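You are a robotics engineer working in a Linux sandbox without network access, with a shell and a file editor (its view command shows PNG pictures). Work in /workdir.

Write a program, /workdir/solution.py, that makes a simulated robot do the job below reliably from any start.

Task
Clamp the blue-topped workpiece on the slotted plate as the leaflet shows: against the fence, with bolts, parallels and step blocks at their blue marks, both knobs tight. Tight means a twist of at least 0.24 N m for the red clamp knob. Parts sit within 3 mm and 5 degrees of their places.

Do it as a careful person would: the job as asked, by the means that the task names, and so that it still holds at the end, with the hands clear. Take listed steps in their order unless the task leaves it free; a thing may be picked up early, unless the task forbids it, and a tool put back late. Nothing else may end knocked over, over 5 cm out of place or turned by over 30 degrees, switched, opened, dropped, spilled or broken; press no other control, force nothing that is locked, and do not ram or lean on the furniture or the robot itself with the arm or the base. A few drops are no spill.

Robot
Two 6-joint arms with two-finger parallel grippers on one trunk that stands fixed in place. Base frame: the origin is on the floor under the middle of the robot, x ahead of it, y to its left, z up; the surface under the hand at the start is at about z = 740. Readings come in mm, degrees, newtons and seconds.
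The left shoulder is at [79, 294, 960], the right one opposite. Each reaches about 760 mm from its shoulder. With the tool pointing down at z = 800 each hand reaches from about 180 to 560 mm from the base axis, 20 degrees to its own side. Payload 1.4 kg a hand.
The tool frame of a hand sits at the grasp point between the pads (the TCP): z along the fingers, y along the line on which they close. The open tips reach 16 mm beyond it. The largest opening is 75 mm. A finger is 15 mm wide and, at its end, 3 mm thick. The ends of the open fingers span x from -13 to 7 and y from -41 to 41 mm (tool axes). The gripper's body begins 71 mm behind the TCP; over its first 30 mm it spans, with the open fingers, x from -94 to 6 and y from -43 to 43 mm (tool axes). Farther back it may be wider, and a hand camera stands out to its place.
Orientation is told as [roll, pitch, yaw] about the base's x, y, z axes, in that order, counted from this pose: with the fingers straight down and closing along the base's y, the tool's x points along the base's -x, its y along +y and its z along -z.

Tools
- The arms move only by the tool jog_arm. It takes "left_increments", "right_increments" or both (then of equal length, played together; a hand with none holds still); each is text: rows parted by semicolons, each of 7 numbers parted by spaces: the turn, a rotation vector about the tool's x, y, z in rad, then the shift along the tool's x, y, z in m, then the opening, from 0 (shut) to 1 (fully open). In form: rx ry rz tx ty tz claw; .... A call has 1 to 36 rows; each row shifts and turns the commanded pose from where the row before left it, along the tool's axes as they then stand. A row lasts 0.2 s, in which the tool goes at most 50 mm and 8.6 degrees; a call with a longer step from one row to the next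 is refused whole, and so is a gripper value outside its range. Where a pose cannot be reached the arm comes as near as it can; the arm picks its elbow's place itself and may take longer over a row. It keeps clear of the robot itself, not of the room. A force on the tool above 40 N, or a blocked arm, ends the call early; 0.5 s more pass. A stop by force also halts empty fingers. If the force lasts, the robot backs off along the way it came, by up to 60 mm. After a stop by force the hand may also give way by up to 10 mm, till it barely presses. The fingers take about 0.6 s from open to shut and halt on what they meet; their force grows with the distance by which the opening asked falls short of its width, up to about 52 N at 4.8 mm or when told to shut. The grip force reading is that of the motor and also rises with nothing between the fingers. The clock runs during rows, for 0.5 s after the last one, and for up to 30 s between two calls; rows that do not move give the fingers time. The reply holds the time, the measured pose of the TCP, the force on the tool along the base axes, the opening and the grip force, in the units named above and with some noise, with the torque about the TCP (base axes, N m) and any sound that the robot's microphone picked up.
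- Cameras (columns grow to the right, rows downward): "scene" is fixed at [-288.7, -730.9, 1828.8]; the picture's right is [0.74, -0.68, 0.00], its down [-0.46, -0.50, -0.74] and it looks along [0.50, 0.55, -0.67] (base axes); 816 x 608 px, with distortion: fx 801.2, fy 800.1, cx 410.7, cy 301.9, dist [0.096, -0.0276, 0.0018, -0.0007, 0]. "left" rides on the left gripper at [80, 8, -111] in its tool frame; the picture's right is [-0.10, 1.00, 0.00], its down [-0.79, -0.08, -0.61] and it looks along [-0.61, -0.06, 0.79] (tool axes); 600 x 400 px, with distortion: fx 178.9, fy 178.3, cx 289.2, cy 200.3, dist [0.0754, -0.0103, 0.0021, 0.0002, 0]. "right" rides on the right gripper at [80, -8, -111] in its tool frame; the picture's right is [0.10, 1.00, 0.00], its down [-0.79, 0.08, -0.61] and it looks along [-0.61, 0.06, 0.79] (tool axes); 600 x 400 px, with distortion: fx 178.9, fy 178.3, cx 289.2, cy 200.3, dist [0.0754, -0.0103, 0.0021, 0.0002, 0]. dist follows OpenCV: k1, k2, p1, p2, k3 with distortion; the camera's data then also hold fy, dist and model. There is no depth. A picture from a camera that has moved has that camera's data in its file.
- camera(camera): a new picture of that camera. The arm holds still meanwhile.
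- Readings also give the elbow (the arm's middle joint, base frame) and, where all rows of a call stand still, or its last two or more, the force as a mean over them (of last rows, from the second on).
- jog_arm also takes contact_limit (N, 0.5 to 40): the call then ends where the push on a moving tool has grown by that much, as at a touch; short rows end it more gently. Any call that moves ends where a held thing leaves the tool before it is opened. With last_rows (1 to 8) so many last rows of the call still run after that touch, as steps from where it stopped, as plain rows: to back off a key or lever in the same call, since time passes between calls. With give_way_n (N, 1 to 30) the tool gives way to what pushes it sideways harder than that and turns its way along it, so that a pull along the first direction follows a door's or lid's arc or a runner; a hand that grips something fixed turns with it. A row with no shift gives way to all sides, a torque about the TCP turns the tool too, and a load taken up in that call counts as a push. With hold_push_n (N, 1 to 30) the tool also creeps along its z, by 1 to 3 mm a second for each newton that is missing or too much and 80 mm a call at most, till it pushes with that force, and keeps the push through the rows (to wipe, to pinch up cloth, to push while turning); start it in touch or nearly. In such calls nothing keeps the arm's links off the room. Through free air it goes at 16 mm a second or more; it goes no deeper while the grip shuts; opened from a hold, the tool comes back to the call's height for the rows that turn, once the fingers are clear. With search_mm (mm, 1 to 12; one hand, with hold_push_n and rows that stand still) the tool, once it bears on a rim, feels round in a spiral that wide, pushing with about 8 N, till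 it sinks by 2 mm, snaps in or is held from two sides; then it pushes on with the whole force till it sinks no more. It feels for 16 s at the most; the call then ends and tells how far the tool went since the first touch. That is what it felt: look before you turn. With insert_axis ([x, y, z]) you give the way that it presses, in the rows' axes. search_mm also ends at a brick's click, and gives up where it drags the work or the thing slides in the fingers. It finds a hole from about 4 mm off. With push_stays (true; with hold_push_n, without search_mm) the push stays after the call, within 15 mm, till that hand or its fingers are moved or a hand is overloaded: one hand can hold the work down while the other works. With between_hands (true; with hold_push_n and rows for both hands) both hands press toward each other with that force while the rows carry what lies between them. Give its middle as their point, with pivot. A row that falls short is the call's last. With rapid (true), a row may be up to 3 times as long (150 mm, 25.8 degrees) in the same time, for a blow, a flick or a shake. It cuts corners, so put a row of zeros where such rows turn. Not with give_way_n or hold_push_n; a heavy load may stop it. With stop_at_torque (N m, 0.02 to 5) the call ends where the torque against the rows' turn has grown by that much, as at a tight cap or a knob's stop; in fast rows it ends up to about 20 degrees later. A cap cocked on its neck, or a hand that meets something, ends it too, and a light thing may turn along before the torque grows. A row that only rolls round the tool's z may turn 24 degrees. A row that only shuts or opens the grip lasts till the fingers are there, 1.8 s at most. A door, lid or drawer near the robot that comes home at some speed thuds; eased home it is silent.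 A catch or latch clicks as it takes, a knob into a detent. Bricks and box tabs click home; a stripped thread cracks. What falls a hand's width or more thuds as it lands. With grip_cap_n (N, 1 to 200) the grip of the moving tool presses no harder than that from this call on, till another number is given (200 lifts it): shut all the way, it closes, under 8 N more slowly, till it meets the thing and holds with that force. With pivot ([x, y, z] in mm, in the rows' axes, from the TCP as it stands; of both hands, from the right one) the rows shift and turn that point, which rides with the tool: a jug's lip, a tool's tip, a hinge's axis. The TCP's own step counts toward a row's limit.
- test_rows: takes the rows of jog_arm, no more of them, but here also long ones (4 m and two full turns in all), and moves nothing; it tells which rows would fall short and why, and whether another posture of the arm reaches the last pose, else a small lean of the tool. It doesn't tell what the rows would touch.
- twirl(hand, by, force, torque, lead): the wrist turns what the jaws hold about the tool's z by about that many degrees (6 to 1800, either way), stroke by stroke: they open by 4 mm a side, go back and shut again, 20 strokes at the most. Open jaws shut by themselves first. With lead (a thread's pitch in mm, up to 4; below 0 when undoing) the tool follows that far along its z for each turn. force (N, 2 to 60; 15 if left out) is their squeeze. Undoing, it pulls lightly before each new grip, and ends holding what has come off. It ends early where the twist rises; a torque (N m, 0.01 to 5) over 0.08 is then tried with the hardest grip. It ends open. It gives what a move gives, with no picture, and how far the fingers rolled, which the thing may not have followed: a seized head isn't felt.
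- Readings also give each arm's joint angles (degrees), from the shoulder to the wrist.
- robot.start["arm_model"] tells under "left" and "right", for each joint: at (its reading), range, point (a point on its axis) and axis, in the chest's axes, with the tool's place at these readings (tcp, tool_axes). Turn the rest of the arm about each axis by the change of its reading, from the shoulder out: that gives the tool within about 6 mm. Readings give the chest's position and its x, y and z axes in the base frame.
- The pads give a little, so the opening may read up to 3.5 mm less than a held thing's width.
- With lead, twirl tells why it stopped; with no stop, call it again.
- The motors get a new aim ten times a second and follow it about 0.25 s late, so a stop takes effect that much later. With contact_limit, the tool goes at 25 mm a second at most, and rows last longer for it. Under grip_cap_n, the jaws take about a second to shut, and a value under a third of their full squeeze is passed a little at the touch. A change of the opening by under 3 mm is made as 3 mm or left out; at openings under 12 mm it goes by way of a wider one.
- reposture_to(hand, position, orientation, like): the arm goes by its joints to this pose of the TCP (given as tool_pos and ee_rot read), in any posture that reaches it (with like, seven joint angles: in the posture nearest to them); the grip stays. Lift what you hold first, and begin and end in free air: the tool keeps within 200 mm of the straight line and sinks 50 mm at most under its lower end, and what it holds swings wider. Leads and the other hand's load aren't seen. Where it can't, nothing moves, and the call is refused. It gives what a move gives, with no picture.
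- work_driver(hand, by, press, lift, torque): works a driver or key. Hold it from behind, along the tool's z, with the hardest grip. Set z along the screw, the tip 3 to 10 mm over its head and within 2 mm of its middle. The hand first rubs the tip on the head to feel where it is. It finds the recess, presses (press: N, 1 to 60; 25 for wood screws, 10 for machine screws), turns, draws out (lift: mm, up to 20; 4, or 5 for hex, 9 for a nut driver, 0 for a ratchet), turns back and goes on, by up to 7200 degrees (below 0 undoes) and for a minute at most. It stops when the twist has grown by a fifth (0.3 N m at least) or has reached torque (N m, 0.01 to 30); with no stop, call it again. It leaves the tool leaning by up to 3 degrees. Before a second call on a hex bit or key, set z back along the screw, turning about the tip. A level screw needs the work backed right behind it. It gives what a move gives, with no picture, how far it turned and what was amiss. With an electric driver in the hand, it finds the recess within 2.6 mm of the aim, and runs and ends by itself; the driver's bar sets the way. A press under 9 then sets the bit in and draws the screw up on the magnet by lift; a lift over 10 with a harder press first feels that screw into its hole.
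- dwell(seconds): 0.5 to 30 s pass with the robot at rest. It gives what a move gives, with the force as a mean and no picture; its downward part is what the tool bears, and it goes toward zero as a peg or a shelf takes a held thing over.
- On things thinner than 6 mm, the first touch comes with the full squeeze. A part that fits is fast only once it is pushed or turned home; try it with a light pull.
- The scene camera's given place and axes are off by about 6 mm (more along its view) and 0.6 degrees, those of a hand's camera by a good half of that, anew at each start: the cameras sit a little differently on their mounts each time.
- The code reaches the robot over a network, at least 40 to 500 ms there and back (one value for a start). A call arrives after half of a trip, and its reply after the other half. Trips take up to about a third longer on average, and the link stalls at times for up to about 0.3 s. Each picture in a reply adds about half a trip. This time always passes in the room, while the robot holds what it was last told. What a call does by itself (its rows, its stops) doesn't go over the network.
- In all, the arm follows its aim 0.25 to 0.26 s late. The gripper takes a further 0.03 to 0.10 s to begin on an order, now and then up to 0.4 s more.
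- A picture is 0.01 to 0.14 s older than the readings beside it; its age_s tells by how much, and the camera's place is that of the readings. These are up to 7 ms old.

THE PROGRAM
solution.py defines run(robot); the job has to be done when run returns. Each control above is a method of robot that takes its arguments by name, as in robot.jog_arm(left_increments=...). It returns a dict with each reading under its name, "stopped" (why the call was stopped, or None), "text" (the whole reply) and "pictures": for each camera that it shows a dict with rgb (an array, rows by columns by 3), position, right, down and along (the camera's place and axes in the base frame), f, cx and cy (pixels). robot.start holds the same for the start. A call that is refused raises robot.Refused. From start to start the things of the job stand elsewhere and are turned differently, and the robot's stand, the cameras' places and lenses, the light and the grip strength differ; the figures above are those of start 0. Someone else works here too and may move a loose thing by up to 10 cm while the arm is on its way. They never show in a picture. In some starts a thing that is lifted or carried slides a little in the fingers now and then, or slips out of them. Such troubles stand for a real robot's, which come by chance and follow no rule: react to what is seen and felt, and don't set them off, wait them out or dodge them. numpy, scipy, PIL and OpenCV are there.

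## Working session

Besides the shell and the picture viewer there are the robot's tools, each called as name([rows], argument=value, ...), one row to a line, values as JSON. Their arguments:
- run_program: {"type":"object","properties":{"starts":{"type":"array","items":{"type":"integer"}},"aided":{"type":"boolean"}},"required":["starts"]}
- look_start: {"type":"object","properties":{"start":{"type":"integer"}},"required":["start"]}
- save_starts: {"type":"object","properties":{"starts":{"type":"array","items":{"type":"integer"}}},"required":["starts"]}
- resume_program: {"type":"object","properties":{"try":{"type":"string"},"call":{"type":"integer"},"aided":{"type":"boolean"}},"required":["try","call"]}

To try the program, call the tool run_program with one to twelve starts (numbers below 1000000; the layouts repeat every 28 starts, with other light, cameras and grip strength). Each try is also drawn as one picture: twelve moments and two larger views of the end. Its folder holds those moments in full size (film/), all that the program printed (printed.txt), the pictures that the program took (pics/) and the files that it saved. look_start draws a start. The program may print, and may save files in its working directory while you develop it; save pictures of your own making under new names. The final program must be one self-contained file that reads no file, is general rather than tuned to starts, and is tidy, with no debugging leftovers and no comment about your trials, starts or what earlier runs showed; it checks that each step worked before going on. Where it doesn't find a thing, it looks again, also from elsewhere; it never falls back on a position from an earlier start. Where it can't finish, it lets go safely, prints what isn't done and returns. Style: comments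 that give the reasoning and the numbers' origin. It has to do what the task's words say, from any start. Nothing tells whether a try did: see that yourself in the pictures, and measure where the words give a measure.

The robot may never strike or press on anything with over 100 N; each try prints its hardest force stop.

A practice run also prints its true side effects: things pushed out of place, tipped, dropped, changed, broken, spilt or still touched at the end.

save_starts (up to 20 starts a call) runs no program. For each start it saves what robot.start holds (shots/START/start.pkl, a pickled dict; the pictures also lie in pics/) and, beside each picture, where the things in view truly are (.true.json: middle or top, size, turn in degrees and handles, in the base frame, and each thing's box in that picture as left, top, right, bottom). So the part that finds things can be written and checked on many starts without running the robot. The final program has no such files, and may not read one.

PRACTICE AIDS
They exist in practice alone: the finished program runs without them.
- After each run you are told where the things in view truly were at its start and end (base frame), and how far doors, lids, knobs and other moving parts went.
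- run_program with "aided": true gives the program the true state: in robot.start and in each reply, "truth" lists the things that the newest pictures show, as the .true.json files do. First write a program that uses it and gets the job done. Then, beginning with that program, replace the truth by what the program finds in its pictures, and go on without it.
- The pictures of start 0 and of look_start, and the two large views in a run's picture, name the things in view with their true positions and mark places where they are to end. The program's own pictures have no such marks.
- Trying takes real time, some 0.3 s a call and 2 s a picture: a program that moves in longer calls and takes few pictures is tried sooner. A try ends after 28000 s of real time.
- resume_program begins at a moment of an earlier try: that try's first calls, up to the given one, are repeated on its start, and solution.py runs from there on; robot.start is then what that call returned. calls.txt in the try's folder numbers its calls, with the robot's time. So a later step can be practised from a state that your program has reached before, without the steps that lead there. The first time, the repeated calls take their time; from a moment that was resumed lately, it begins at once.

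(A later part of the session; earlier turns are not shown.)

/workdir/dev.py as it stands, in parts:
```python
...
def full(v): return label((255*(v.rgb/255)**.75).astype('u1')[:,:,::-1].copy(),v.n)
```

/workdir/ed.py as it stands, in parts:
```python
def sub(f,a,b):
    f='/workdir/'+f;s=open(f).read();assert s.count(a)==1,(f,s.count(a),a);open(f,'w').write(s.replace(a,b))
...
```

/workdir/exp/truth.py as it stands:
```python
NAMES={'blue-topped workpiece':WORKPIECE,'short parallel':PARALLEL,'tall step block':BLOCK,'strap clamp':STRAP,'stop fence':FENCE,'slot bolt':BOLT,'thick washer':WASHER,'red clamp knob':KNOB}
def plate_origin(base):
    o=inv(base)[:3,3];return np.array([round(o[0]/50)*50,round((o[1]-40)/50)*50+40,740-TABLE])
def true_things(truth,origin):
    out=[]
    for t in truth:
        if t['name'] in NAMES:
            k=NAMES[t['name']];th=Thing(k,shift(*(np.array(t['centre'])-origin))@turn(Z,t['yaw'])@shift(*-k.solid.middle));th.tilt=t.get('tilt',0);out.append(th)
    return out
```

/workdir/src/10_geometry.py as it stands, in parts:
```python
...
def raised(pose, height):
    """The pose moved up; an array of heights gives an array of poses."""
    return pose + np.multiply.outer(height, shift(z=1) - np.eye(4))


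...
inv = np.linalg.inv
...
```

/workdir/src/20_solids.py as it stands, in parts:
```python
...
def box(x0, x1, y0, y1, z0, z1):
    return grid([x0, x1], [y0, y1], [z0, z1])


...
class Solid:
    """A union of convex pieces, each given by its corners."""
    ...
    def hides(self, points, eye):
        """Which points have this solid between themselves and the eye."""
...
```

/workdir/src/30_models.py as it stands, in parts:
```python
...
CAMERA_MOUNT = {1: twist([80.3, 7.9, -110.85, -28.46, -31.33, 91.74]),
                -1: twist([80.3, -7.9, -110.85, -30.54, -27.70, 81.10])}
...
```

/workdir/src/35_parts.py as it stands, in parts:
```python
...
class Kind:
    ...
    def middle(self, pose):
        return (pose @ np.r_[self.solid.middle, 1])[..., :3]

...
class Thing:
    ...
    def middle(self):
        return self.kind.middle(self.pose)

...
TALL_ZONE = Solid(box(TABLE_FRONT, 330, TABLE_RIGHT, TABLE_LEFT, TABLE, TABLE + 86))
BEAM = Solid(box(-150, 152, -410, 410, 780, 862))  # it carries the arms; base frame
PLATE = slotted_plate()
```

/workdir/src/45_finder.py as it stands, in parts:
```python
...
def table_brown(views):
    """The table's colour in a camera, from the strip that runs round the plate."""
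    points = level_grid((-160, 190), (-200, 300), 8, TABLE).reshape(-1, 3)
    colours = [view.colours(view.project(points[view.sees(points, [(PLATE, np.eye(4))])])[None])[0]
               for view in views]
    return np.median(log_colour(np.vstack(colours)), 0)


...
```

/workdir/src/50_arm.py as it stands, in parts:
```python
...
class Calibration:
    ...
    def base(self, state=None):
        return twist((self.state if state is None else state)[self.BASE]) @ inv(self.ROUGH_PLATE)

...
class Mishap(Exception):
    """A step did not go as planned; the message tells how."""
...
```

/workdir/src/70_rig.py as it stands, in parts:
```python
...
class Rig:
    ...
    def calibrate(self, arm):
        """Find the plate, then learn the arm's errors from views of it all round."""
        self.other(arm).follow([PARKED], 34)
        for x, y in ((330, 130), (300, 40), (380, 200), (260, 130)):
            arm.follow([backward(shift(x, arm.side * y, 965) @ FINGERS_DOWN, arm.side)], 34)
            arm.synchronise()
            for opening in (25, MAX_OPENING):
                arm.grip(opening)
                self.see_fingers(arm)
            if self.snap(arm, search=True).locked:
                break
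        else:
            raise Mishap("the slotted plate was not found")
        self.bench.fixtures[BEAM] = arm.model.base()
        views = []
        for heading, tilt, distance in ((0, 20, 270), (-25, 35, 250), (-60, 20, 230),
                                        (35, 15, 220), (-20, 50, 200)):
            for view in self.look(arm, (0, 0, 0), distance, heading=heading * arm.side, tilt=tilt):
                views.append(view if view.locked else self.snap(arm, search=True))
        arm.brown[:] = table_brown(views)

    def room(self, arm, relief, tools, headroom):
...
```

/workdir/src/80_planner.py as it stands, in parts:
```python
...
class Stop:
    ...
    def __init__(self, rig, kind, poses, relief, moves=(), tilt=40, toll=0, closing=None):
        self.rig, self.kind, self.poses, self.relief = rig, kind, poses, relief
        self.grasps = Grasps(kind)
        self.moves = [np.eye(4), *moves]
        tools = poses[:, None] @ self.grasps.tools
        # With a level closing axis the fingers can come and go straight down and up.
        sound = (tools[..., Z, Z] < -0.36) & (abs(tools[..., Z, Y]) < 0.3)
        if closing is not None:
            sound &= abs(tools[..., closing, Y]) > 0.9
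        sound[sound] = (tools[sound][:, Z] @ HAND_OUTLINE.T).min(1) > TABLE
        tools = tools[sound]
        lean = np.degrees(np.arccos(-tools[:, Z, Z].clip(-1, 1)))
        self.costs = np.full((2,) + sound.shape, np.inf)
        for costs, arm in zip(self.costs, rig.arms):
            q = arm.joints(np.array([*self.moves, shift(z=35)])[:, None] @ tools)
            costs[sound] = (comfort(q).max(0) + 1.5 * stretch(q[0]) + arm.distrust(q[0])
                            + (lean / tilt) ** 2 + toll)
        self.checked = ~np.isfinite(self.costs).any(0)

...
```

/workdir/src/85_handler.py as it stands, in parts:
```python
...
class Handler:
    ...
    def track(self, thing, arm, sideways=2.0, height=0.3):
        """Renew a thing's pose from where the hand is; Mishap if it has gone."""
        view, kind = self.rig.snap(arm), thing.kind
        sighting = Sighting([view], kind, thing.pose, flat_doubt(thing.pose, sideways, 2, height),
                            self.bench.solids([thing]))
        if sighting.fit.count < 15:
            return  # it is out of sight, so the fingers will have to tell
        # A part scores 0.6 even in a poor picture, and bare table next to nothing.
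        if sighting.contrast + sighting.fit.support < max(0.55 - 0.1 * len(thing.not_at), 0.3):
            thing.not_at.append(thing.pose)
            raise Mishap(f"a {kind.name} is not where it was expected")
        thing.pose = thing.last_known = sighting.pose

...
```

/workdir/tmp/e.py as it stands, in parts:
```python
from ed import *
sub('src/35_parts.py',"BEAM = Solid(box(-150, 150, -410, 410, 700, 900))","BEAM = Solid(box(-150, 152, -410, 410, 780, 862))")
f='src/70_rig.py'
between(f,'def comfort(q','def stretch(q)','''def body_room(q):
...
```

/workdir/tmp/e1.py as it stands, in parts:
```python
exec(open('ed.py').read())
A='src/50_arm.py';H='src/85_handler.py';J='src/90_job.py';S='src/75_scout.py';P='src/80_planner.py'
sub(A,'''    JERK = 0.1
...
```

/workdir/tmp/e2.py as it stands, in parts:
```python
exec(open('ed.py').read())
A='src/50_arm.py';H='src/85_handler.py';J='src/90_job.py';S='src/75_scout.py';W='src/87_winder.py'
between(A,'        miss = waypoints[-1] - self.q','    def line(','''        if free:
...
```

```bash
cd /workdir && export OMP_NUM_THREADS=1 && cat src/30_models.py src/20_solids.py && (time python t_plan.py 20 26) 2>&1 | cut -c1-900
```

```text
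# ---------------------------------------------------------------- the hand
# Tool frame. The finger's outline was triangulated from the hand camera at several openings;
# the body's box is the one in the robot's description, with 4 mm to spare.

MAX_OPENING = 75.0
FINGER_FRONT, FINGER_TIP, FINGER_END = 6.4, 16.0, -7.0
CAMERA_MOUNT = {1: twist([80.3, 7.9, -110.85, -28.46, -31.33, 91.74]),
                -1: twist([80.3, -7.9, -110.85, -30.54, -27.70, 81.10])}


def finger_solid(margin):
    """The finger on the +y side, with its pad in the plane y = 0."""
    sections = [box(back - margin, FINGER_FRONT + margin, 0, thickness + margin, z, z)
                for z, back, thickness in ((FINGER_TIP + margin, FINGER_END, 2.6), (8, -11, 3.9),
                                           (-12, -29.5, 7.5), (-72, -88, 32))]
    return Solid(*[np.vstack(pair) for pair in zip(sections, sections[1:])])


def finger_marks(opening):
    """The fingers' outline as the hand's camera sees it."""
    front = FINGER_FRONT
    lines = ([(front, 3.13, 12), (front, 7.47, -12.2), (front, 16.64, -34), (front, 24.05, -52)],
             [(-10.9, 0, 8), (-17.1, 0, 1), (-34, 1.2, -17)],
             [(front, 0.2, 14.6), (front, 2.1, 14.6)])
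    marks = Marks(1.2)
    for line in lines:
        for side in (1, -1):
            marks.add((np.array(line) + [0, opening / 2, 0]) * [1, side, 1])
    return marks


FINGER_SHADOW = finger_solid(1.2)
MIRROR = np.diag([1.0, -1, 1, 1])
BODY = Solid(box(-98, 10, -52, 52, -105, -58), rod(38, -250, -105, x=-TCP_OFFSET, sides=12))


# Points that stand for the hand in collision checks. The camera is a 22 mm cube on a stalk.
FINGER_SKIN = np.vstack([(skin := finger_solid(0).skin(2.5))[skin[:, 2] > -8],
                         (skin := finger_solid(0).skin(4.5))[skin[:, 2] <= -8]])
BODY_SKIN = np.vstack([
    Solid(box(-94, 6, -44, 44, -92, -64)).skin(12), grid([-94, -80], np.linspace(-44, 44, 9), [-51]),
    *[apply(mount, grid([-11, 0, 11], [-11, 0, 11], [-24, -13, -2])) for mount in CAMERA_MOUNT.values()],
    along(np.array([80, 0, -116]), np.array([-14, 0, -116]), 10),
    circle(75, -190, x=-TCP_OFFSET, sides=12)])
# The few that come nearest to the table as the hand tilts, each with its headroom.
HAND_OUTLINE = np.array([(FINGER_FRONT, 0, FINGER_TIP + 0.5, 1), (FINGER_END, 0, FINGER_TIP + 0.5, 1),
                         (106, 0, -120, 1), (-96, 0, -50, 1)])
# Balls (x, y, z, radius) that the robot keeps off its own body; they were mapped with test_rows.
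GUARD_BALLS = np.array([(x, side * y, z, radius) for side in (1, -1) for x, y, z, radius in (
    (0, 40, 10, 27), (-10, 40, -10, 46), (-20, 40, -50, 64), (-90, 40, -80, 46), (85, 0, -130, 42))])


def hand_blockers(tool, opening):
    return [(FINGER_SHADOW, tool @ shift(y=opening / 2)), (BODY, tool),
            (FINGER_SHADOW, tool @ MIRROR @ shift(y=opening / 2))]


# ---------------------------------------------------------------- the plate
# The plate's frame is the world frame: origin in the middle of its top, x away from the robot,
# y to the left along the slots. All sizes were measured in close pictures.

TABLE, TABLE_FRONT, TABLE_LEFT, TABLE_RIGHT = -30.0, -195.0, 335.0, -480.0
SLOT_HALF, SLOT_PITCH, LAND_END = 4.8, 48.0, 102.0
RIM_X, RIM_Y, RIM_WIDTH = 62.0, 134.0, 8.0
BOLT_Y, FENCE_X, PIN_Y, PARALLEL_Y = 43.0, 32.0, 18.0, 20.0
SLOT_FLOOR = -13.5


def plate_marks():
    metal, rim, blue_line, blue_fill = (0, 1, 0), (0, 0, 1), (-0.5, -0.5, 1), (-0.5, -0.5, 1)
    s, p, e, x, y, w = SLOT_HALF, SLOT_PITCH, LAND_END, RIM_X, RIM_Y, RIM_WIDTH
    marks = Marks()
    for near, far in ((s, p - s), (s - p, -s)):
        marks.add([(near, -e), (far, -e), (far, e), (near, e)], metal, closed=True)
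    half = [(p + s, e), (p + s, -e), (x, -e), (x, -y), (-x, -y), (-x, -e)]
    marks.add(half + [(-a, -b) for a, b in half], metal, closed=True)
    marks.add(np.array([(-1, -1), (1, -1), (1, 1), (-1, 1)]) * (x + w, y + w), rim, closed=True)
    for end in (1, -1):
        marks.add(circle(4.1, 0, FENCE_X, end * PIN_Y, 12)[::-1], metal, closed=True)
        marks.add([(-7.5, end * BOLT_Y), (-17, end * BOLT_Y + 4), (-17, end * BOLT_Y - 4)],
                  blue_fill, closed=True)
        a, b = end * (PARALLEL_Y - 6.5), end * (PARALLEL_Y + 6.5)
        strokes = [[(s + 1, a), (24, a), (24, b), (s + 1, b)]]
        strokes += [[(-s - 1, k), (s + 1 - p, k)] for k in (a, b)]
        strokes += [np.array([(s + 1, 53.6), (14, 53.6), (14, e - 2)]) * (k, end) for k in (1, -1)]
        for stroke in strokes:
            marks.add(stroke, blue_line, stroke=True)
    return marks


PLATE_MARKS = plate_marks()


# ---------------------------------------------------------------- shapes

def box(x0, x1, y0, y1, z0, z1):
    return grid([x0, x1], [y0, y1], [z0, z1])


def circle(radius, z, x=0.0, y=0.0, sides=20):
    """Corners of a level polygon, counter-clockwise."""
    a = np.arange(sides) * 2 * np.pi / sides
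    return np.c_[x + radius * np.cos(a), y + radius * np.sin(a), np.full(sides, z)]


def rod(radius, z0, z1, x=0.0, y=0.0, sides=20):
    return np.vstack([circle(radius, z, x, y, sides) for z in (z0, z1)])


def along(a, b, spacing):
    """Evenly spread points between a and b, without the ends."""
    count = max(1, round(norm(b - a) / spacing))
    return a + (b - a) * (np.arange(count)[:, None] + 0.5) / count


class Marks:
    """Points along lines that show in a picture, with each line's direction.

    `tint` is the colour by which the left side of a line outshines its right side (zero: any
    difference will do); where `stroke` is set, it is that of a drawn line over its ground.
    """

    def __init__(self, spacing=3.0):
        self.spacing = spacing
        self.rows = np.zeros((0, 10))

    def add(self, corners, tint=(0, 0, 0), stroke=False, closed=False):
        corners = np.array(corners, float)
        corners = np.pad(corners, ((0, 0), (0, 3 - corners.shape[1])))
        ends = np.roll(corners, -1, 0) if closed else corners[1:]
        for a, b in zip(corners, ends):
            rows = [[*point, *unit(b - a), *tint, stroke] for point in along(a, b, self.spacing)]
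            self.rows = np.vstack([self.rows, rows])
        return self

    def edges(self, eye):
        return self.rows, np.ones(len(self.rows), bool)


class Solid:
    """A union of convex pieces, each given by its corners."""

    def __init__(self, *pieces, marks=None):
        self.pieces = pieces
        self.corners = np.vstack(pieces)
        self.middle = (self.corners.min(0) + self.corners.max(0)) / 2
        self.radius = norm(self.corners - self.middle, axis=1).max()
        self.marks = (marks or Marks()).rows
        hulls = [ConvexHull(piece) for piece in pieces]
        faces = [np.unique(hull.equations.round(5), axis=0) for hull in hulls]
        most = max(len(f) for f in faces)
        self.planes = np.array([np.resize(f, (most, 4)) for f in faces])
        self.creases = self.exposed_creases(hulls)

    def exposed_creases(self, hulls):
        """Rows of point, direction and both face normals, for creases on the union's outside."""
        rows = []
        for hull in hulls:
            for i, neighbours in enumerate(hull.neighbors):
                for j in neighbours[neighbours > i]:
                    n1, n2 = hull.equations[[i, j], :3]
                    if n1 @ n2 < 0.999:
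                        a, b = hull.points[np.intersect1d(*hull.simplices[[i, j]])]
                        rows += [[*p, *unit(b - a), *n1, *n2] for p in along(a, b, 2.0)]
        rows = np.array(rows)
        points, n1, n2 = rows[:, :3], rows[:, 6:9], rows[:, 9:]
        exposed = [self.distance(points + 0.3 * unit(a - b) + 0.1 * a) > 0.02
                   for a, b in ((n1, n2), (n2, n1))]
        return rows[exposed[0] & exposed[1]]

    def lowest(self, pose):
        return apply(pose, self.corners)[:, Z].min()

    def plane_distances(self, points):
        """Indexed by piece, plane and point."""
        planes = self.planes.astype(np.float32)
        return planes[..., :3] @ points.T.astype(np.float32) + planes[..., 3:]

    def distance(self, points):
        """Roughly how far points lie outside (negative: inside)."""
        return self.plane_distances(points).max(1).min(0)

    def hides(self, points, eye):
        """Which points have this solid between themselves and the eye."""
        near, far = self.plane_distances(points), self.plane_distances(eye[None])
        with np.errstate(divide="ignore", invalid="ignore"):
            cross = near / (near - far)
        enter = np.where(near > 0, np.where(far < near, cross, 2), 0).max(1)
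        leave = np.where((near <= 0) & (far > 0), cross, 1).min(1)
        return (enter < leave).any(0)

    def edges(self, eye):
        """The edge points that face the eye (rows as in Marks), and which of them are sure to
        show: the outline and the marks."""
        points, n1, n2 = self.creases[:, :3], self.creases[:, 6:9], self.creases[:, 9:]
        front1, front2 = (((eye - points) * n).sum(1) > 0 for n in (n1, n2))
        outline = front1 != front2
        keep = outline | (front1 & ((n1 * n2).sum(1) < 0.75))
        rows = np.vstack([np.pad(self.creases[keep, :6], ((0, 0), (0, 4))), self.marks])
        outline = np.r_[outline[keep], np.ones(len(self.marks), bool)]
        lifted = np.vstack([points[keep] + 0.15 * unit(n1 + n2)[keep],
                            self.marks[:, :3] + 0.3 * unit(eye - self.marks[:, :3])])
        seen = ~self.hides(lifted, eye)
        return rows[seen], outline[seen]

    def skin(self, spacing):
        """Points on all faces, about `spacing` apart."""
        points = []
        for piece in self.pieces:
            for a, b, c in piece[ConvexHull(piece).simplices]:
                count = int(max(norm(b - a), norm(c - a), norm(c - b)) / spacing) + 2
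                w = grid(*[np.linspace(0, 1, count)] * 2)
                w = w[w.sum(1) < 1.001]
                points.append(a + w @ [b - a, c - a])
        points = np.vstack(points)
        points = points[np.argsort(-norm(points - self.middle, axis=1))]
        return points[np.unique((points / spacing).round(), axis=0, return_index=True)[1]]
20 7s bolt r1.2[w8 8>8] | bolt r1.2[w8 0>0] | fenc r1.3[w56 0>0] | para r3.5[w10 22>22] | para l3.2[w10 22>22] | work r1.9[w50 0>0] | step r2.3[w25 8>8] | step l2.9[w25 8>8] | stra l2.8[w24 23>23] | stra l3.4[w24 8>8] r1.5[w24 0>0] | wash r3.0[w22 0>0] | wash r3.1[w22 0>0] | knob r1.3[w30 0>0] | knob r1.4[w30 12>0]
26 10s bolt r1.2[w8 8>8] | bolt r1.2[w8 0>0] | fenc r1.6[w56 7>7] | para l4.9[w10 7>7] r3.3[w10 22>22] | para l3.2[w10 22>22] | work l2.1[w50 0>0] | step l1.4[w25 8>8] | step l2.4[w27 0>0] | stra l1.9[w24 8>8] | stra l1.7[w24 0>0] | wash r3.1[w22 0>0] | wash r3.2[w22 0>0] | knob l11.7[w30 8>8] l9.8[w30 53>38] l5.1[w30 15>26] r2.7[w30 42>8] | knob r1.9[w32 0>0]

real	0m18.052s
user	0m16.875s
sys	0m0.956s
```

```bash
cd /workdir && cat src/50_arm.py
```

```text
# ---------------------------------------------------------------- where a hand truly is

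def gravity_load(q):
    """Rough torques (N m) that the arm's weight puts on shoulder, elbow and wrist."""
    upper, lower, hand = np.moveaxis(np.radians(np.cumsum(q[..., 1:4], -1)), -1, 0)
    wrist = 1.8 * np.sin(hand)
    elbow = wrist + 5.4 * np.sin(lower - 0.24)
    return np.stack([elbow + 9.3 * np.sin(upper), elbow, wrist], -1)


def friction(q):
    """By how many degrees each joint trails its command; most of all the loaded shoulder."""
    return np.array([0.2, 0.35 + 0.045 * abs(gravity_load(q)[0]), 0.4, 0.28, 0.43, 0.37])


class Calibration:
    """Kalman filter for the difference between an arm's readings and its true pose.

    Every picture that shows the plate or the fingers refines it. What the model leaves
    unexplained goes into a local term, which fades as the joints move on.
    """

    BASE, OFFSET, CAMERA = slice(0, 6), slice(6, 12), slice(12, 18)
    SAG, LASH, LOCAL = slice(18, 21), slice(21, 27), slice(27, 33)
    LOCAL_SPREAD = np.array([0.07, 0.07, 0.07, 0.12, 0.12, 0.12])
    FLOOR = np.diag([0.1, 0.1, 0.1, 0.03, 0.03, 0.03]) ** 2  # no picture is trusted beyond this
    ROUGH_PLATE = shift(430, 0, 740 - TABLE)

    def __init__(self, side):
        self.side = side
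        self.state = np.zeros(33)
        self.state[self.SAG] = 0.05, 0.02, 0.25
        self.state[self.LASH] = -0.12, 0, 0, 0, -0.05, 0
        self.covariance = np.diag(np.r_[
            200, 200, 10, 0.3, 0.3, 3,
            0.3, 1.5, 1.5, 3, 3, 3,
            2, 2, 4.5, 0.3, 0.3, 0.3,
            0.03, 0.05, 0.15,
            0.08, 0.02, 0.02, 0.03, 0.05, 0.05,
            self.LOCAL_SPREAD] ** 2)

    def base(self, state=None):
        return twist((self.state if state is None else state)[self.BASE]) @ inv(self.ROUGH_PLATE)

    def mount(self, state=None):
        state = self.state if state is None else state
        return CAMERA_MOUNT[self.side] @ twist(state[self.CAMERA])

    def error(self, q, play, state):
        sag = np.zeros(np.shape(q))
        sag[..., 1:4] = state[self.SAG] * gravity_load(q)
        return state[self.OFFSET] + state[self.LOCAL] + state[self.LASH] * play + sag

    def tool(self, q, play=0, state=None):
        state = self.state if state is None else state
        return self.base(state) @ forward(q + self.error(q, play, state), self.side)

    def joints(self, tool, play=0):
        """The readings at which the tool truly is at the given pose or poses."""
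        true = backward(inv(self.base()) @ tool, self.side)
        return true - self.error(true - self.error(true, play, self.state), play, self.state)

    def fade(self, travel):
        keep = np.ones(len(self.state))
        keep[self.LOCAL] = np.exp(-travel / 80)
        self.state *= keep
        self.covariance *= np.outer(keep, keep)
        fresh = (1 - keep[self.LOCAL] ** 2) * self.LOCAL_SPREAD ** 2
        self.covariance[self.LOCAL, self.LOCAL] += np.diag(fresh)

    def doubt(self, predict):
        """One-sigma twists of a predicted pose, as the columns of a matrix."""
        slope = jacobian(predict, self.state)
        return np.linalg.cholesky(slope @ self.covariance @ slope.T + self.FLOOR)

    def absorb(self, predict, pose, information):
        """Take in a measured pose; `predict` gives that pose for any state."""
        noise = inv(information + 1e-4 * np.eye(6)) + self.FLOOR
        state = self.state
        for _ in range(3):
            slope = jacobian(predict, state)
            gain = self.covariance @ slope.T @ inv(slope @ self.covariance @ slope.T + noise)
            miss = untwist(inv(predict(state)) @ pose) + slope @ (state - self.state)
            state = self.state + gain @ miss
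        self.state = state
        self.covariance = self.covariance - gain @ slope @ self.covariance
        self.covariance = (self.covariance + self.covariance.T) / 2


# ---------------------------------------------------------------- driving an arm

class Mishap(Exception):
    """A step did not go as planned; the message tells how."""


class Arm:
    """Drives one arm in joint space, making up for the friction in its joints.

    A joint stays put until its command leads by its `friction`, and then moves in jerks of a
    few tenths of a degree. So moves add that lead, and `settle` trims what is left.
    """

    FROM_REST = np.array([0.9, 1.1, 0.9, 0.8, 0.75, 0.7])  # the share of it that a trim needs
    JERK = 0.1
    MOST_BIAS = np.array([1, 2, 2, 3, 3, 1.5])  # a step block held far out bends a joint so far
    # The elbow is no use for trimming: near full reach it turns far for little effect.
    SUBSETS = grid([0, 1], [0, 1], [0], [0, 1], [0, 1], [0, 1])[1:].astype(bool)
    SHOULDER_LIFT = 1  # the joint that moves a hand most nearly up and down

    def __init__(self, robot, name):
        self.robot, self.name = robot, name
        self.side = 1 if name == "left" else -1
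        self.model = Calibration(self.side)
        self.q, self.play = None, np.zeros(6)
        self.read(robot.start)
        self.command = self.q.copy()
        self.lead = np.zeros(6)  # from -1 to 1: which way each joint's friction is taken up
        self.bias = np.zeros(6)  # what the command needs besides, mostly for weight
        self.claw = min(self.opening / MAX_OPENING, 1.0)
        self.load, self.hold = None, None  # the thing in the fingers and its pose there
        self.width = 0.0  # its width; the pads give, so the opening reads less
        self.brown = np.zeros(3)  # the table's colour in this hand's camera
        self.failures = []  # the joint angles at which something has gone wrong

    def read(self, reply):
        self.reply = reply
        self.opening = reply[self.name + "_grip_width"]
        # The joint angles are rounded to 0.1 degrees; the tool's pose tells them more finely.
        q = np.delete(reply[self.name + "_joint angles"], 2)
        pose = shift(*reply[self.name + "_tool_pos"])
        pose[:3, :3] = Rotation.from_euler("xyz", reply[self.name + "_ee_rot"], True).as_matrix()
        self.note(q, pose @ FINGERS_DOWN, 30)

    def note(self, q, pose, trust):
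        """Take new joint angles, drawn towards a pose of the tool; the more, the less `trust`."""
        weight = np.array([10, 10, 10, 18, 18, 18])
        slope = jacobian(lambda x: forward(x, self.side), q) * weight[:, None]
        miss = untwist(inv(forward(q, self.side)) @ pose) * weight
        q = q + np.linalg.solve(slope.T @ slope + trust ** 2 * np.eye(6), slope.T @ miss)
        if self.q is not None:
            self.model.fade(abs(q - self.q).sum())
            self.play = (self.play + (q - self.q) / 0.15).clip(-1, 1)
        self.q = q

    def fail(self, message):
        """A mishap that the present posture may be to blame for."""
        self.failures.append(self.q)
        return Mishap(message)

    def distrust(self, q):
        """A cost for postures like those that have failed before."""
        return sum(2.5 * np.exp(-(abs(np.nan_to_num(q) - bad).max(-1) / 15) ** 2) for bad in self.failures)

    @property
    def tool(self):
        return self.model.tool(self.q, self.play)

    @property
    def shoulder(self):
        return apply(self.model.base(), SHOULDER[None] * [1, self.side, 1])[0]

    def joints(self, tool):
        return self.model.joints(tool, self.play)

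    def steps(self, path):
        poses = forward(np.array(path), self.side)
        return untwist(inv(poses[:-1]) @ poses[1:])

    def send(self, commands):
        """Play rows of joint commands."""
        path = [self.command]
        for command, step in zip(commands, self.steps([self.command, *commands])):
            # A row may go 50 mm and 8.6 degrees.
            parts = int(max(norm(step[:3]) / 46, norm(step[3:]) / 8)) + 1
            path += list(np.linspace(path[-1], command, parts + 1)[1:])
        for first in range(1, len(path), 36):
            chunk = path[first:first + 36]
            steps = self.steps([self.command, *chunk])
            rows = [[*np.radians(step[3:]), *step[:3] / 1000, self.claw] for step in steps]
            text = "; ".join(" ".join(f"{number:.8f}" for number in row) for row in rows)
            try:
                self.read(self.robot.jog_arm(**{self.name + "_increments": text}))
            except self.robot.Refused as refusal:
                raise Mishap(f"a move of the {self.name} arm was refused") from refusal
            self.command = np.array(chunk[-1])
            if self.reply["stopped"] or "out of reach" in self.reply["text"]:
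                raise self.halt(f"the {self.name} arm was stopped ({self.reply['stopped'] or 'out of reach'})")

    def synchronise(self):
        """Tell the robot its commanded pose outright; as a sum of rows it creeps by millimetres."""
        pose = forward(self.command, self.side)
        angles = Rotation.from_matrix((pose @ FINGERS_DOWN)[:3, :3]).as_euler("xyz", True)
        with contextlib.suppress(self.robot.Refused):
            self.read(self.robot.reposture_to(
                hand=self.name, position=pose[:3, 3].tolist(), orientation=angles.tolist(),
                like=np.insert(self.command, 2, 0).tolist()))

    def halt(self, message):
        """After a move that ended early, start afresh from where the arm is."""
        self.command, self.lead, self.bias = self.q.copy(), np.zeros(6), np.zeros(6)
        self.synchronise()
        return self.fail(message)

    def rows(self, waypoints, step):
        """Joint commands through the waypoints, at most `step` mm or step / 5 degrees a row."""
        path = [self.q]
        for goal in waypoints:
            start = path[-1]
            moves = self.steps(np.linspace(start, goal, 9))
            size = max(norm(moves[:, :3], axis=1).max(), 5 * norm(moves[:, 3:], axis=1).max())
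            path += list(np.linspace(start, goal, int(8 * size / step) + 2)[1:])
        commands = []
        for before, after in zip(path, path[1:]):
            self.lead = (self.lead + (after - before) / 0.15).clip(-1, 1)
            commands.append(after + self.bias + self.lead * friction(after))
        return commands

    def follow(self, waypoints, step=30, free=True):
        """Go through joint waypoints. Moves in free air also teach the bias."""
        commands = self.rows(waypoints, step)
        self.send(commands + commands[-1:])
        if free:
            if norm(self.steps([self.q, waypoints[-1]]) * [1, 1, 1, 5, 5, 5]) > 40:
                raise self.halt(f"the {self.name} arm fell short of its aim")
            self.bias = (self.bias + 0.7 * (waypoints[-1] - self.q)).clip(-self.MOST_BIAS, self.MOST_BIAS)

    def line(self, goal, step=12, free=True):
        """Go straight to a tool pose."""
        start = self.tool
        move = untwist(inv(start) @ goal)
        shares = np.linspace(0, 1, int(norm(move * [1, 1, 1, 3, 3, 3]) / 12) + 2)[1:]
        path = self.joints(np.array([start @ twist(move * share) for share in shares]))
        if joint_room(path).min() < 0:
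            raise Mishap(f"a pose is out of the {self.name} arm's reach")
        self.follow(path, step, free)

    def miss(self, goal, point):
        """Shift of a point of the tool, and turn, that would bring the tool to `goal`."""
        now = self.tool
        turned = untwist(goal @ inv(now))[3:]
        return np.r_[apply(goal, point[None])[0] - apply(now, point[None])[0], turned]

    def slope(self, point, q):
        """Shift of a point of the tool, and turn, for a degree of each joint; in the columns."""
        axes = np.kron(np.eye(2), self.model.tool(q)[:3, :3])
        return axes @ jacobian(lambda x: self.model.tool(x) @ shift(*point), q)

    def settle(self, goal, slack, point, on_arc=False):
        """Trim the joints until a point of the tool is within `slack` (a twist) of the goal.

        Each joint that is moved adds a jerk's worth of scatter, so the fewest and gentlest
        joints that can take up the error are used, and the slack grows from trim to trim. With
        `on_arc`, the sideways error is counted from the arc that `sink` will follow. Returns
        whether the tool was there already.
        """
        slope, across = self.slope(point, self.q), np.eye(6)
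        if on_arc:
            across[:, Z] = -slope[:, self.SHOULDER_LIFT] / slope[Z, self.SHOULDER_LIFT]
        across /= np.array(slack)[:, None]
        slope = across @ slope
        for trims in range(10):
            miss = across @ self.miss(goal, point)
            options = []
            for used in self.SUBSETS:
                change = np.zeros(6)
                few = slope[:, used]
                change[used] = np.linalg.solve(few.T @ few + np.eye(used.sum()), few.T @ miss)
                scatter = (few ** 2).sum() * self.JERK ** 2
                options.append((((miss - slope @ change) ** 2).sum() + scatter, change))
            left, change = min(options, key=lambda option: option[0])
            if abs(miss).max() < 1 + 0.07 * trims or left > 0.85 * miss @ miss:
                return trims == 0
            change = change.clip(-2, 2).round(3)
            lead = np.where(change == 0, self.lead, np.sign(change))
            aim = self.command + 0.85 * change + (lead - self.lead) * self.FROM_REST * friction(self.q)
            self.lead = lead
            self.send([aim, aim])
            if (abs(aim - self.q - self.bias) > friction(self.q) + 1.5).any():
                self.relax()  # something holds the hand back; trims would only wind the arm up
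                break
        return False

    def relax(self):
        """Stop pressing, so that the hand does not spring when it comes free."""
        self.lead = np.zeros(6)
        self.send([self.q + self.bias])

    def up_the_arc(self, tool, point, height):
        """The pose from which `sink` lowers a point of the tool by `height`, to the pose `tool`."""
        q = self.joints(tool)
        q[self.SHOULDER_LIFT] += height / self.slope(point, q)[Z, self.SHOULDER_LIFT]
        return self.model.tool(q, self.play)

    def sink(self, point, distance, spare):
        """Lower a point of the tool by `distance` at least, aiming `spare` further; or raise it.

        Only one joint turns. The way is a little aslant, but the other joints, eased of their
        lead, stay stuck, so no jerk leads off it. If it ends short, some more lead tells a touch
        from a stuck joint.
        """
        def height():
            return self.tool[Z] @ np.r_[point, 1]

        joint, way, level = self.SHOULDER_LIFT, np.sign(distance + spare), height() - distance
        per_mm = -1 / self.slope(point, self.q)[Z, joint]
        aim = self.command - self.lead * self.FROM_REST * friction(self.q)
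        aim[joint] = (self.q + self.bias + way * friction(self.q))[joint] + per_mm * (distance + spare)
        self.lead = way * np.eye(6)[joint]
        self.send([*np.linspace(self.command, aim, int(abs(distance + spare) / 2) + 3)[1:], aim])
        for _ in range(2):
            if way * (height() - level) > 0:
                self.send([self.command + 0.3 * self.lead] * 2)

    def grip(self, opening):
        """Set the fingers' opening and give them time to get there."""
        self.claw = float(np.clip(opening / MAX_OPENING, 0, 1))
        self.send([self.command] * 2)

    def picture(self):
        """A new picture. It comes without readings, but its camera's place tells the joints."""
        picture = self.robot.camera(camera=self.name)["pictures"][self.name]
        pose = shift(*picture["position"])
        axes = np.c_[picture["right"], picture["down"], picture["along"]]
        pose[:3, :3] = Rotation.from_matrix(axes).as_matrix()
        self.note(self.q, pose @ inv(CAMERA_MOUNT[self.side]), 2)
        return picture
```

```bash
cd /workdir && export OMP_NUM_THREADS=1 && python - <<'E'
from ed import *
sub('src/35_parts.py','BEAM = Solid(box(-150, 152, -410, 410, 780, 862))','BEAM = Solid(box(-150, 165, -445, 445, 778, 863))')
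sub('src/70_rig.py','''        arm.brown[:] = table_brown(views)
''','''        self.bench.fixtures[BEAM] = arm.model.base()
        arm.brown[:] = table_brown(views)
''')
sub('src/80_planner.py','''        self.costs = np.full((2,) + sound.shape, np.inf)
''','''        # Near the trunk, the beam may stand between the hand's camera and the part.
        to_base = inv(rig.bench.fixtures[BEAM])
        eyes = (to_base @ raised(tools, 20) @ CAMERA_MOUNT[1])[:, :3, 3]
        toll = toll + 2 * BEAM.hides(eyes, kind.middle(to_base @ poses[0]))
        self.costs = np.full((2,) + sound.shape, np.inf)
''')
sub('src/85_handler.py','''            raise Mishap(f"a {kind.name} is not where it was expected")
''','''            # At first it has most likely been moved; after that, the view may be to blame.
            raise (arm.fail if thing.not_at[1:] else Mishap)(f"a {kind.name} is not where it was expected")
''')
E
(time python t_plan.py 20 26) 2>&1 | cut -c1-900; grep -hE "HALT" runs/0{35,37,38,39,40,41}_*/dbg.txt | cut -c1-150 | sed 's/\[.*//' | sort | uniq -c | sort -rn | head
```

```text
20 7s bolt r1.2[w8 8>8] | bolt r1.2[w8 0>0] | fenc r1.3[w56 0>0] | para l3.6[w10 22>22] | para l3.4[w10 22>22] | work r2.2[w50 7>7] | step r2.3[w25 8>8] | step l2.9[w25 8>8] | stra l2.8[w24 23>23] | stra l3.4[w24 8>8] r1.5[w24 0>0] | wash r3.0[w22 0>0] | wash r3.1[w22 0>0] | knob r1.3[w30 0>0] | knob r1.4[w30 12>0]
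26 10s bolt r1.2[w8 8>8] | bolt r1.2[w8 0>0] | fenc r1.6[w56 7>7] | para r5.5[w10 8>8] l3.4[w10 22>22] | para l3.3[w10 22>22] | work l2.1[w50 0>0] | step l1.4[w25 8>8] | step l2.4[w27 0>0] | stra l1.9[w24 8>8] | stra l1.7[w24 0>0] | wash r3.1[w22 0>0] | wash r3.2[w22 0>0] | knob l11.7[w30 8>8] l9.8[w30 53>38] l5.1[w30 15>26] r2.7[w30 42>8] | knob r3.9[w32 0>0]

real	0m18.411s
user	0m17.399s
sys	0m0.838s
      1   !! HALT the right arm was stopped (stopped in row 6 (right hand): the held thing left the tool; the commanded pose is now the measured one) 
      1   !! HALT the right arm was stopped (stopped in row 11 (right hand): the held thing left the tool; the commanded pose is now the measured one) 
      1   !! HALT the right arm was stopped (out of reach) 
      1   !! HALT the left arm was stopped (stopped in row 9 (left hand): the held thing left the tool; the commanded pose is now the measured one) 
      1   !! HALT the left arm was stopped (stopped in row 8 (left hand): the held thing left the tool; the commanded pose is now the measured one) 
      1   !! HALT the left arm was stopped (stopped in row 6 (left hand): the held thing left the tool; the commanded pose is now the measured one) 
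      1   !! HALT the left arm was stopped (stopped in row 5 (left hand): the held thing left the tool; the commanded pose is now the measured one) 
      1   !! HALT the left arm was stopped (stopped in row 2 (left hand): the force on the tool passed its limit at 40 N (the readings are from after the stop
      1   !! HALT the left arm was stopped (stopped in row 12 (left hand): the force on the tool passed its limit at 40 N (the readings are from after the sto
      1   !! HALT the left arm was stopped (stopped in row 1 (left hand): the force on the tool passed its limit at 40 N (the readings are from after the stopgrep: runs/038_*/dbg.txt: No such file or directory
```

```bash
cd /workdir && for d in runs/0{2[6-9],3*,4*}_*; do [ -f $d/dbg.txt ] && awk -v d=$(basename $d) '/^ pick/{p=$2" "$3} /see_load|feel_load/{l=$0} /^    snap/{t=$4} /HALT/ && /left the|slip|leaves|lost|dropp/{print d, p, t, substr(l,1,70)}' $d/dbg.txt; done | head -40; grep -hE "HALT" runs/04*/dbg.txt | cut -c1-250 | head -8
```

```text
039_start60 step block t=1974   feel_load (-0.3 -100.6 22.8 yaw -25.6 tilt 90.4) err [-0.4 -0.1 -0.3
039_start60 strap left t=2247   feel_load (0.5 77.9 0.2 yaw 89.8 tilt 0.5) err [ 0.4 -0.2 -0.3] yaw 
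039_start81 step block t=972    see_load SLID (133.9 -4.9 5.3 yaw -21.4 tilt 2.8) err [-0.1 -0.4 -0
041_start87 strap left t=1233   feel_load (0.5 77.6 0.2 yaw 90.2 tilt 0.6) err [ 0.4 -0.1 -0.3] yaw 
041_start90 workpiece right t=654   feel_load (-12.2 19.5 0.2 yaw 89.8 tilt 0.7) err [-0.1 -0.4  0.2] ya
041_start90 strap left t=1276   feel_load (0.6 -53.9 36.1 yaw -90.2 tilt 0.3) err [-0.4  0.1 -0.9] y
  !! HALT the left arm was stopped (stopped in row 5 (left hand): the held thing left the tool; the commanded pose is now the measured one) [  6.96  33.8  106.4   39.11  76.11 -88.38] ["left joints allow a turn about the tool's z of: [20.0, -210.0]",
  !! HALT the right arm was stopped (stopped in row 11 (right hand): the held thing left the tool; the commanded pose is now the measured one) [ 61.08  61.11  46.71  51.7  103.79  35.3 ] ["right joints allow a turn about the tool's z of: [80.0, -160.
  !! HALT the left arm was stopped (stopped in row 8 (left hand): the held thing left the tool; the commanded pose is now the measured one) [ -0.68  53.72  66.3   57.3   65.3  -93.89] ["left joints allow a turn about the tool's z of: [20.0, -220.0]",
```

```bash
cd /workdir && for f in $(grep -l "held thing left" runs/*/dbg.txt); do echo "== $f"; grep -n -B4 "HALT.*held thing left" $f | cut -c1-130 | grep -vE "^--" | sed 's/the commanded.*//' ; done 2>&1 | cut -c1-140 | head -90
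```

```text
== runs/020_start7/dbg.txt
== runs/023_start0/dbg.txt
== runs/025_start12/dbg.txt
== runs/025_start7/dbg.txt
== runs/026_start12/dbg.txt
== runs/026_start23/dbg.txt
== runs/027_start19/dbg.txt
== runs/033_start21/dbg.txt
== runs/033_start26/dbg.txt
== runs/039_start60/dbg.txt
987-   track step block (301.2 282.0 -30.4 yaw -19.3 tilt 0.2) moved [ 2.4 -1.3 -0.2 -0.   0.1  0.5] err [ 0.2 -1.1  0.1] yaw 1
988-     settle 3 [ 0.24 -1.05 -1.4  -0.29  0.55 -0.03] ()
989-     settle 0 [ 0.84 -1.08 -1.15 -0.08 -0.04 -0.35] ()
990-     grip 0.0 -> 24.0
991:  !! HALT the left arm was stopped (stopped in row 6 (left hand): the held thing left the tool; 
1135-   track strap (21.2 225.9 -30.0 yaw -91.3 tilt 0.1) moved [-0.1  0.7 -0.  -0.  -0.   0.2] err [ 1.2  0.9 -0. ] yaw -0
1136-     settle 0 [-0.52  1.09  0.12  0.18  0.01  0.02] ()
1137-     settle 1 [ 1.06  0.24  0.28 -0.07 -0.02  0.35] ()
1138-     grip 0.0 -> 23.6
1139:  !! HALT the left arm was stopped (stopped in row 9 (left hand): the held thing left the tool; 
== runs/039_start81/dbg.txt
666-    snap 173 r t=972 plate n=283 s=0.80 [ 0.3  0.9  1.8  0.2 -0.1  0.1]
667-     load s=0.80 n=136 [-1.3 -0.  -0.3  0.1 -0.4 -0.1] d2=271
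668-     load s=0.80 n=136 [-1.4 -0.  -0.2  0.1 -0.4 -0.2] d2=283
669-   see_load SLID (133.9 -4.9 5.3 yaw -21.4 tilt 2.8) err [-0.1 -0.4 -0.3] yaw -0 T3
670:  !! HALT the right arm was stopped (stopped in row 6 (right hand): the held thing left the tool; 
== runs/041_start87/dbg.txt
865-   track strap (29.8 259.5 -30.1 yaw -95.4 tilt 0.1) moved [ 0.3  0.5 -0.1  0.   0.   0.4] err [ 0.8 -0.5 -0.1] yaw -0
866-     settle 0 [-0.27 -0.51 -0.89  0.09 -0.09  0.48] ()
867-     settle 2 [ 0.64 -0.32  0.17  0.21  0.12 -0.04] ()
868-     grip 0.0 -> 23.4
869:  !! HALT the left arm was stopped (stopped in row 5 (left hand): the held thing left the tool; 
== runs/041_start90/dbg.txt
443-   track workpiece (-130.3 233.0 -29.1 yaw 21.5 tilt 0.0) moved [-0.4  0.5  0.4  0.   0.   0.1] err [0.7 1.  0.9] yaw -1
444-     settle 0 [-0.54 -0.63 -0.52 -0.51  0.3   0.32] ()
445-     settle 4 [ 0.68  0.77  0.    0.25 -0.11 -0.2 ] ()
446-     grip 0.0 -> 49.3
447:  !! HALT the right arm was stopped (stopped in row 11 (right hand): the held thing left the tool; 
940-   track strap (46.7 330.7 -30.0 yaw 88.7 tilt 0.3) moved [-0.4 -0.5 -0.   0.  -0.   0.1] err [ 0.7  0.7 -0. ] yaw -0
941-     settle 2 [-0.74 -0.53 -1.68  0.45  0.43 -0.19] ()
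942-     settle 2 [ 1.   -0.6   0.19  0.36  0.12 -0.22] ()
943-     grip 0.0 -> 23.3
944:  !! HALT the left arm was stopped (stopped in row 8 (left hand): the held thing left the tool; 
```

```bash
cd /workdir && for f in runs/020_start7 runs/023_start0 runs/025_start12 runs/025_start7 runs/026_start12 runs/026_start23 runs/027_start19 runs/033_start21 runs/033_start26; do echo "== $f"; grep -n -B2 -m2 "held thing left" $f/dbg.txt | cut -c1-120 | grep -vE "^--" ; done 2>&1 | head -50; echo; grep -c "is not where it was" runs/04*/dbg.txt runs/039*/dbg.txt | grep -v ":0"
```

```text
== runs/020_start7
972-     load s=0.70 n=94 [-0.7 -0.1  0.8 -0.2  0.1 -0. ] d2=9
973-   see_load  (98.9 227.1 -30.4 yaw 113.5 tilt 0.5) err [ 0.9  0.1 -0.2] yaw 1
974:  !! MISHAP the left arm was stopped (stopped in row 8 (left hand): the held thing left the tool; the commanded pose
975:PRINT strap: the left arm was stopped (stopped in row 8 (left hand): the held thing left the tool; the commanded pos
== runs/023_start0
204-K grip call 871 miss [0.7 0.1 0.1 0.  0.2 0. ] F [1.6, -1.5, -1.1] T [-0.1, -0.04, 0.04] w 29.7 24.2
205-K wound 13 call 872 miss [-9.8  3.9 -0.9  1.1  1.8 -0.6] F [-4.5, 4.3, 0.4] T [0.01, 0.02, 0.05] w 28.2 10.3
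206:  !! MISHAP the left arm was stopped (stopped in row 4 (left hand): the held thing left the tool; the commanded pose
207:PRINT knob: the left arm was stopped (stopped in row 4 (left hand): the held thing left the tool; the commanded pose
== runs/025_start12
279-     settle 4 [ 0.31 -0.1  -0.01  0.22  0.1   0.03] ()
280-     grip 0.0 -> 55.4
281:  !! MISHAP the right arm was stopped (stopped in row 7 (right hand): the held thing left the tool; the commanded po
282:PRINT Mishap: the right arm was stopped (stopped in row 7 (right hand): the held thing left the tool; the commanded 
== runs/025_start7
962-   sightings washer [248, 249] 0.27+0.30 [-56. -21.   2.] | 0.49+0.13 [-37.   0.   3.]
963-  inspect washer None  cpu 85
964:  !! MISHAP the right arm was stopped (stopped in row 22 (right hand): the held thing left the tool; the commanded p
965:PRINT Mishap: the right arm was stopped (stopped in row 22 (right hand): the held thing left the tool; the commanded
== runs/026_start12
362-     settle 1 [ 0.5  -0.18  0.5   0.11  0.31 -0.13] ()
363-     grip 0.0 -> 9.2
364:  !! MISHAP the right arm was stopped (stopped in row 8 (right hand): the held thing left the tool; the commanded po
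365:PRINT Mishap: the right arm was stopped (stopped in row 8 (right hand): the held thing left the tool; the commanded 
== runs/026_start23
895-     settle 7 [-0.16  0.56  0.55  0.35  0.21 -0.28] ()
896-     grip 0.0 -> 23.4
897:  !! MISHAP the right arm was stopped (stopped in row 5 (right hand): the held thing left the tool; the commanded po
898:PRINT Mishap: the right arm was stopped (stopped in row 5 (right hand): the held thing left the tool; the commanded 
== runs/027_start19
290-     settle 1 [ 0.13  0.29 -0.58  0.21 -0.02 -0.04] ()
291-     grip 0.0 -> 13.8
292:  !! MISHAP the right arm was stopped (stopped in row 9 (right hand): the held thing left the tool; the commanded po
293:PRINT Mishap: the right arm was stopped (stopped in row 9 (right hand): the held thing left the tool; the commanded 
== runs/033_start21
168-     load s=0.56 n=97 [-1.2 -0.  -2.3 -0.3 -2.4 -0.2] d2=159
169-   see_load SLID (21.7 -302.2 18.1 yaw -148.1 tilt 2.2) err [0.3 0.5 0. ] yaw -0 T2
170:  !! MISHAP the right arm was stopped (stopped in row 4 (right hand): the held thing left the tool; the commanded po
171:PRINT Mishap: the right arm was stopped (stopped in row 4 (right hand): the held thing left the tool; the commanded 
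== runs/033_start26
163-     settle 1 [ 1.02 -0.6  -0.65  0.11 -0.08 -0.09] ()
164-     grip 0.0 -> 55.8
165:  !! MISHAP the right arm was stopped (stopped in row 8 (right hand): the held thing left the tool; the commanded po
166:PRINT Mishap: the right arm was stopped (stopped in row 8 (right hand): the held thing left the tool; the commanded 

runs/041_start103/dbg.txt:1
runs/041_start104/dbg.txt:1
runs/041_start107/dbg.txt:1
runs/041_start110/dbg.txt:4
runs/041_start90/dbg.txt:1
runs/041_start96/dbg.txt:2
runs/039_start61/dbg.txt:9
runs/039_start65/dbg.txt:1
runs/039_start82/dbg.txt:1
```

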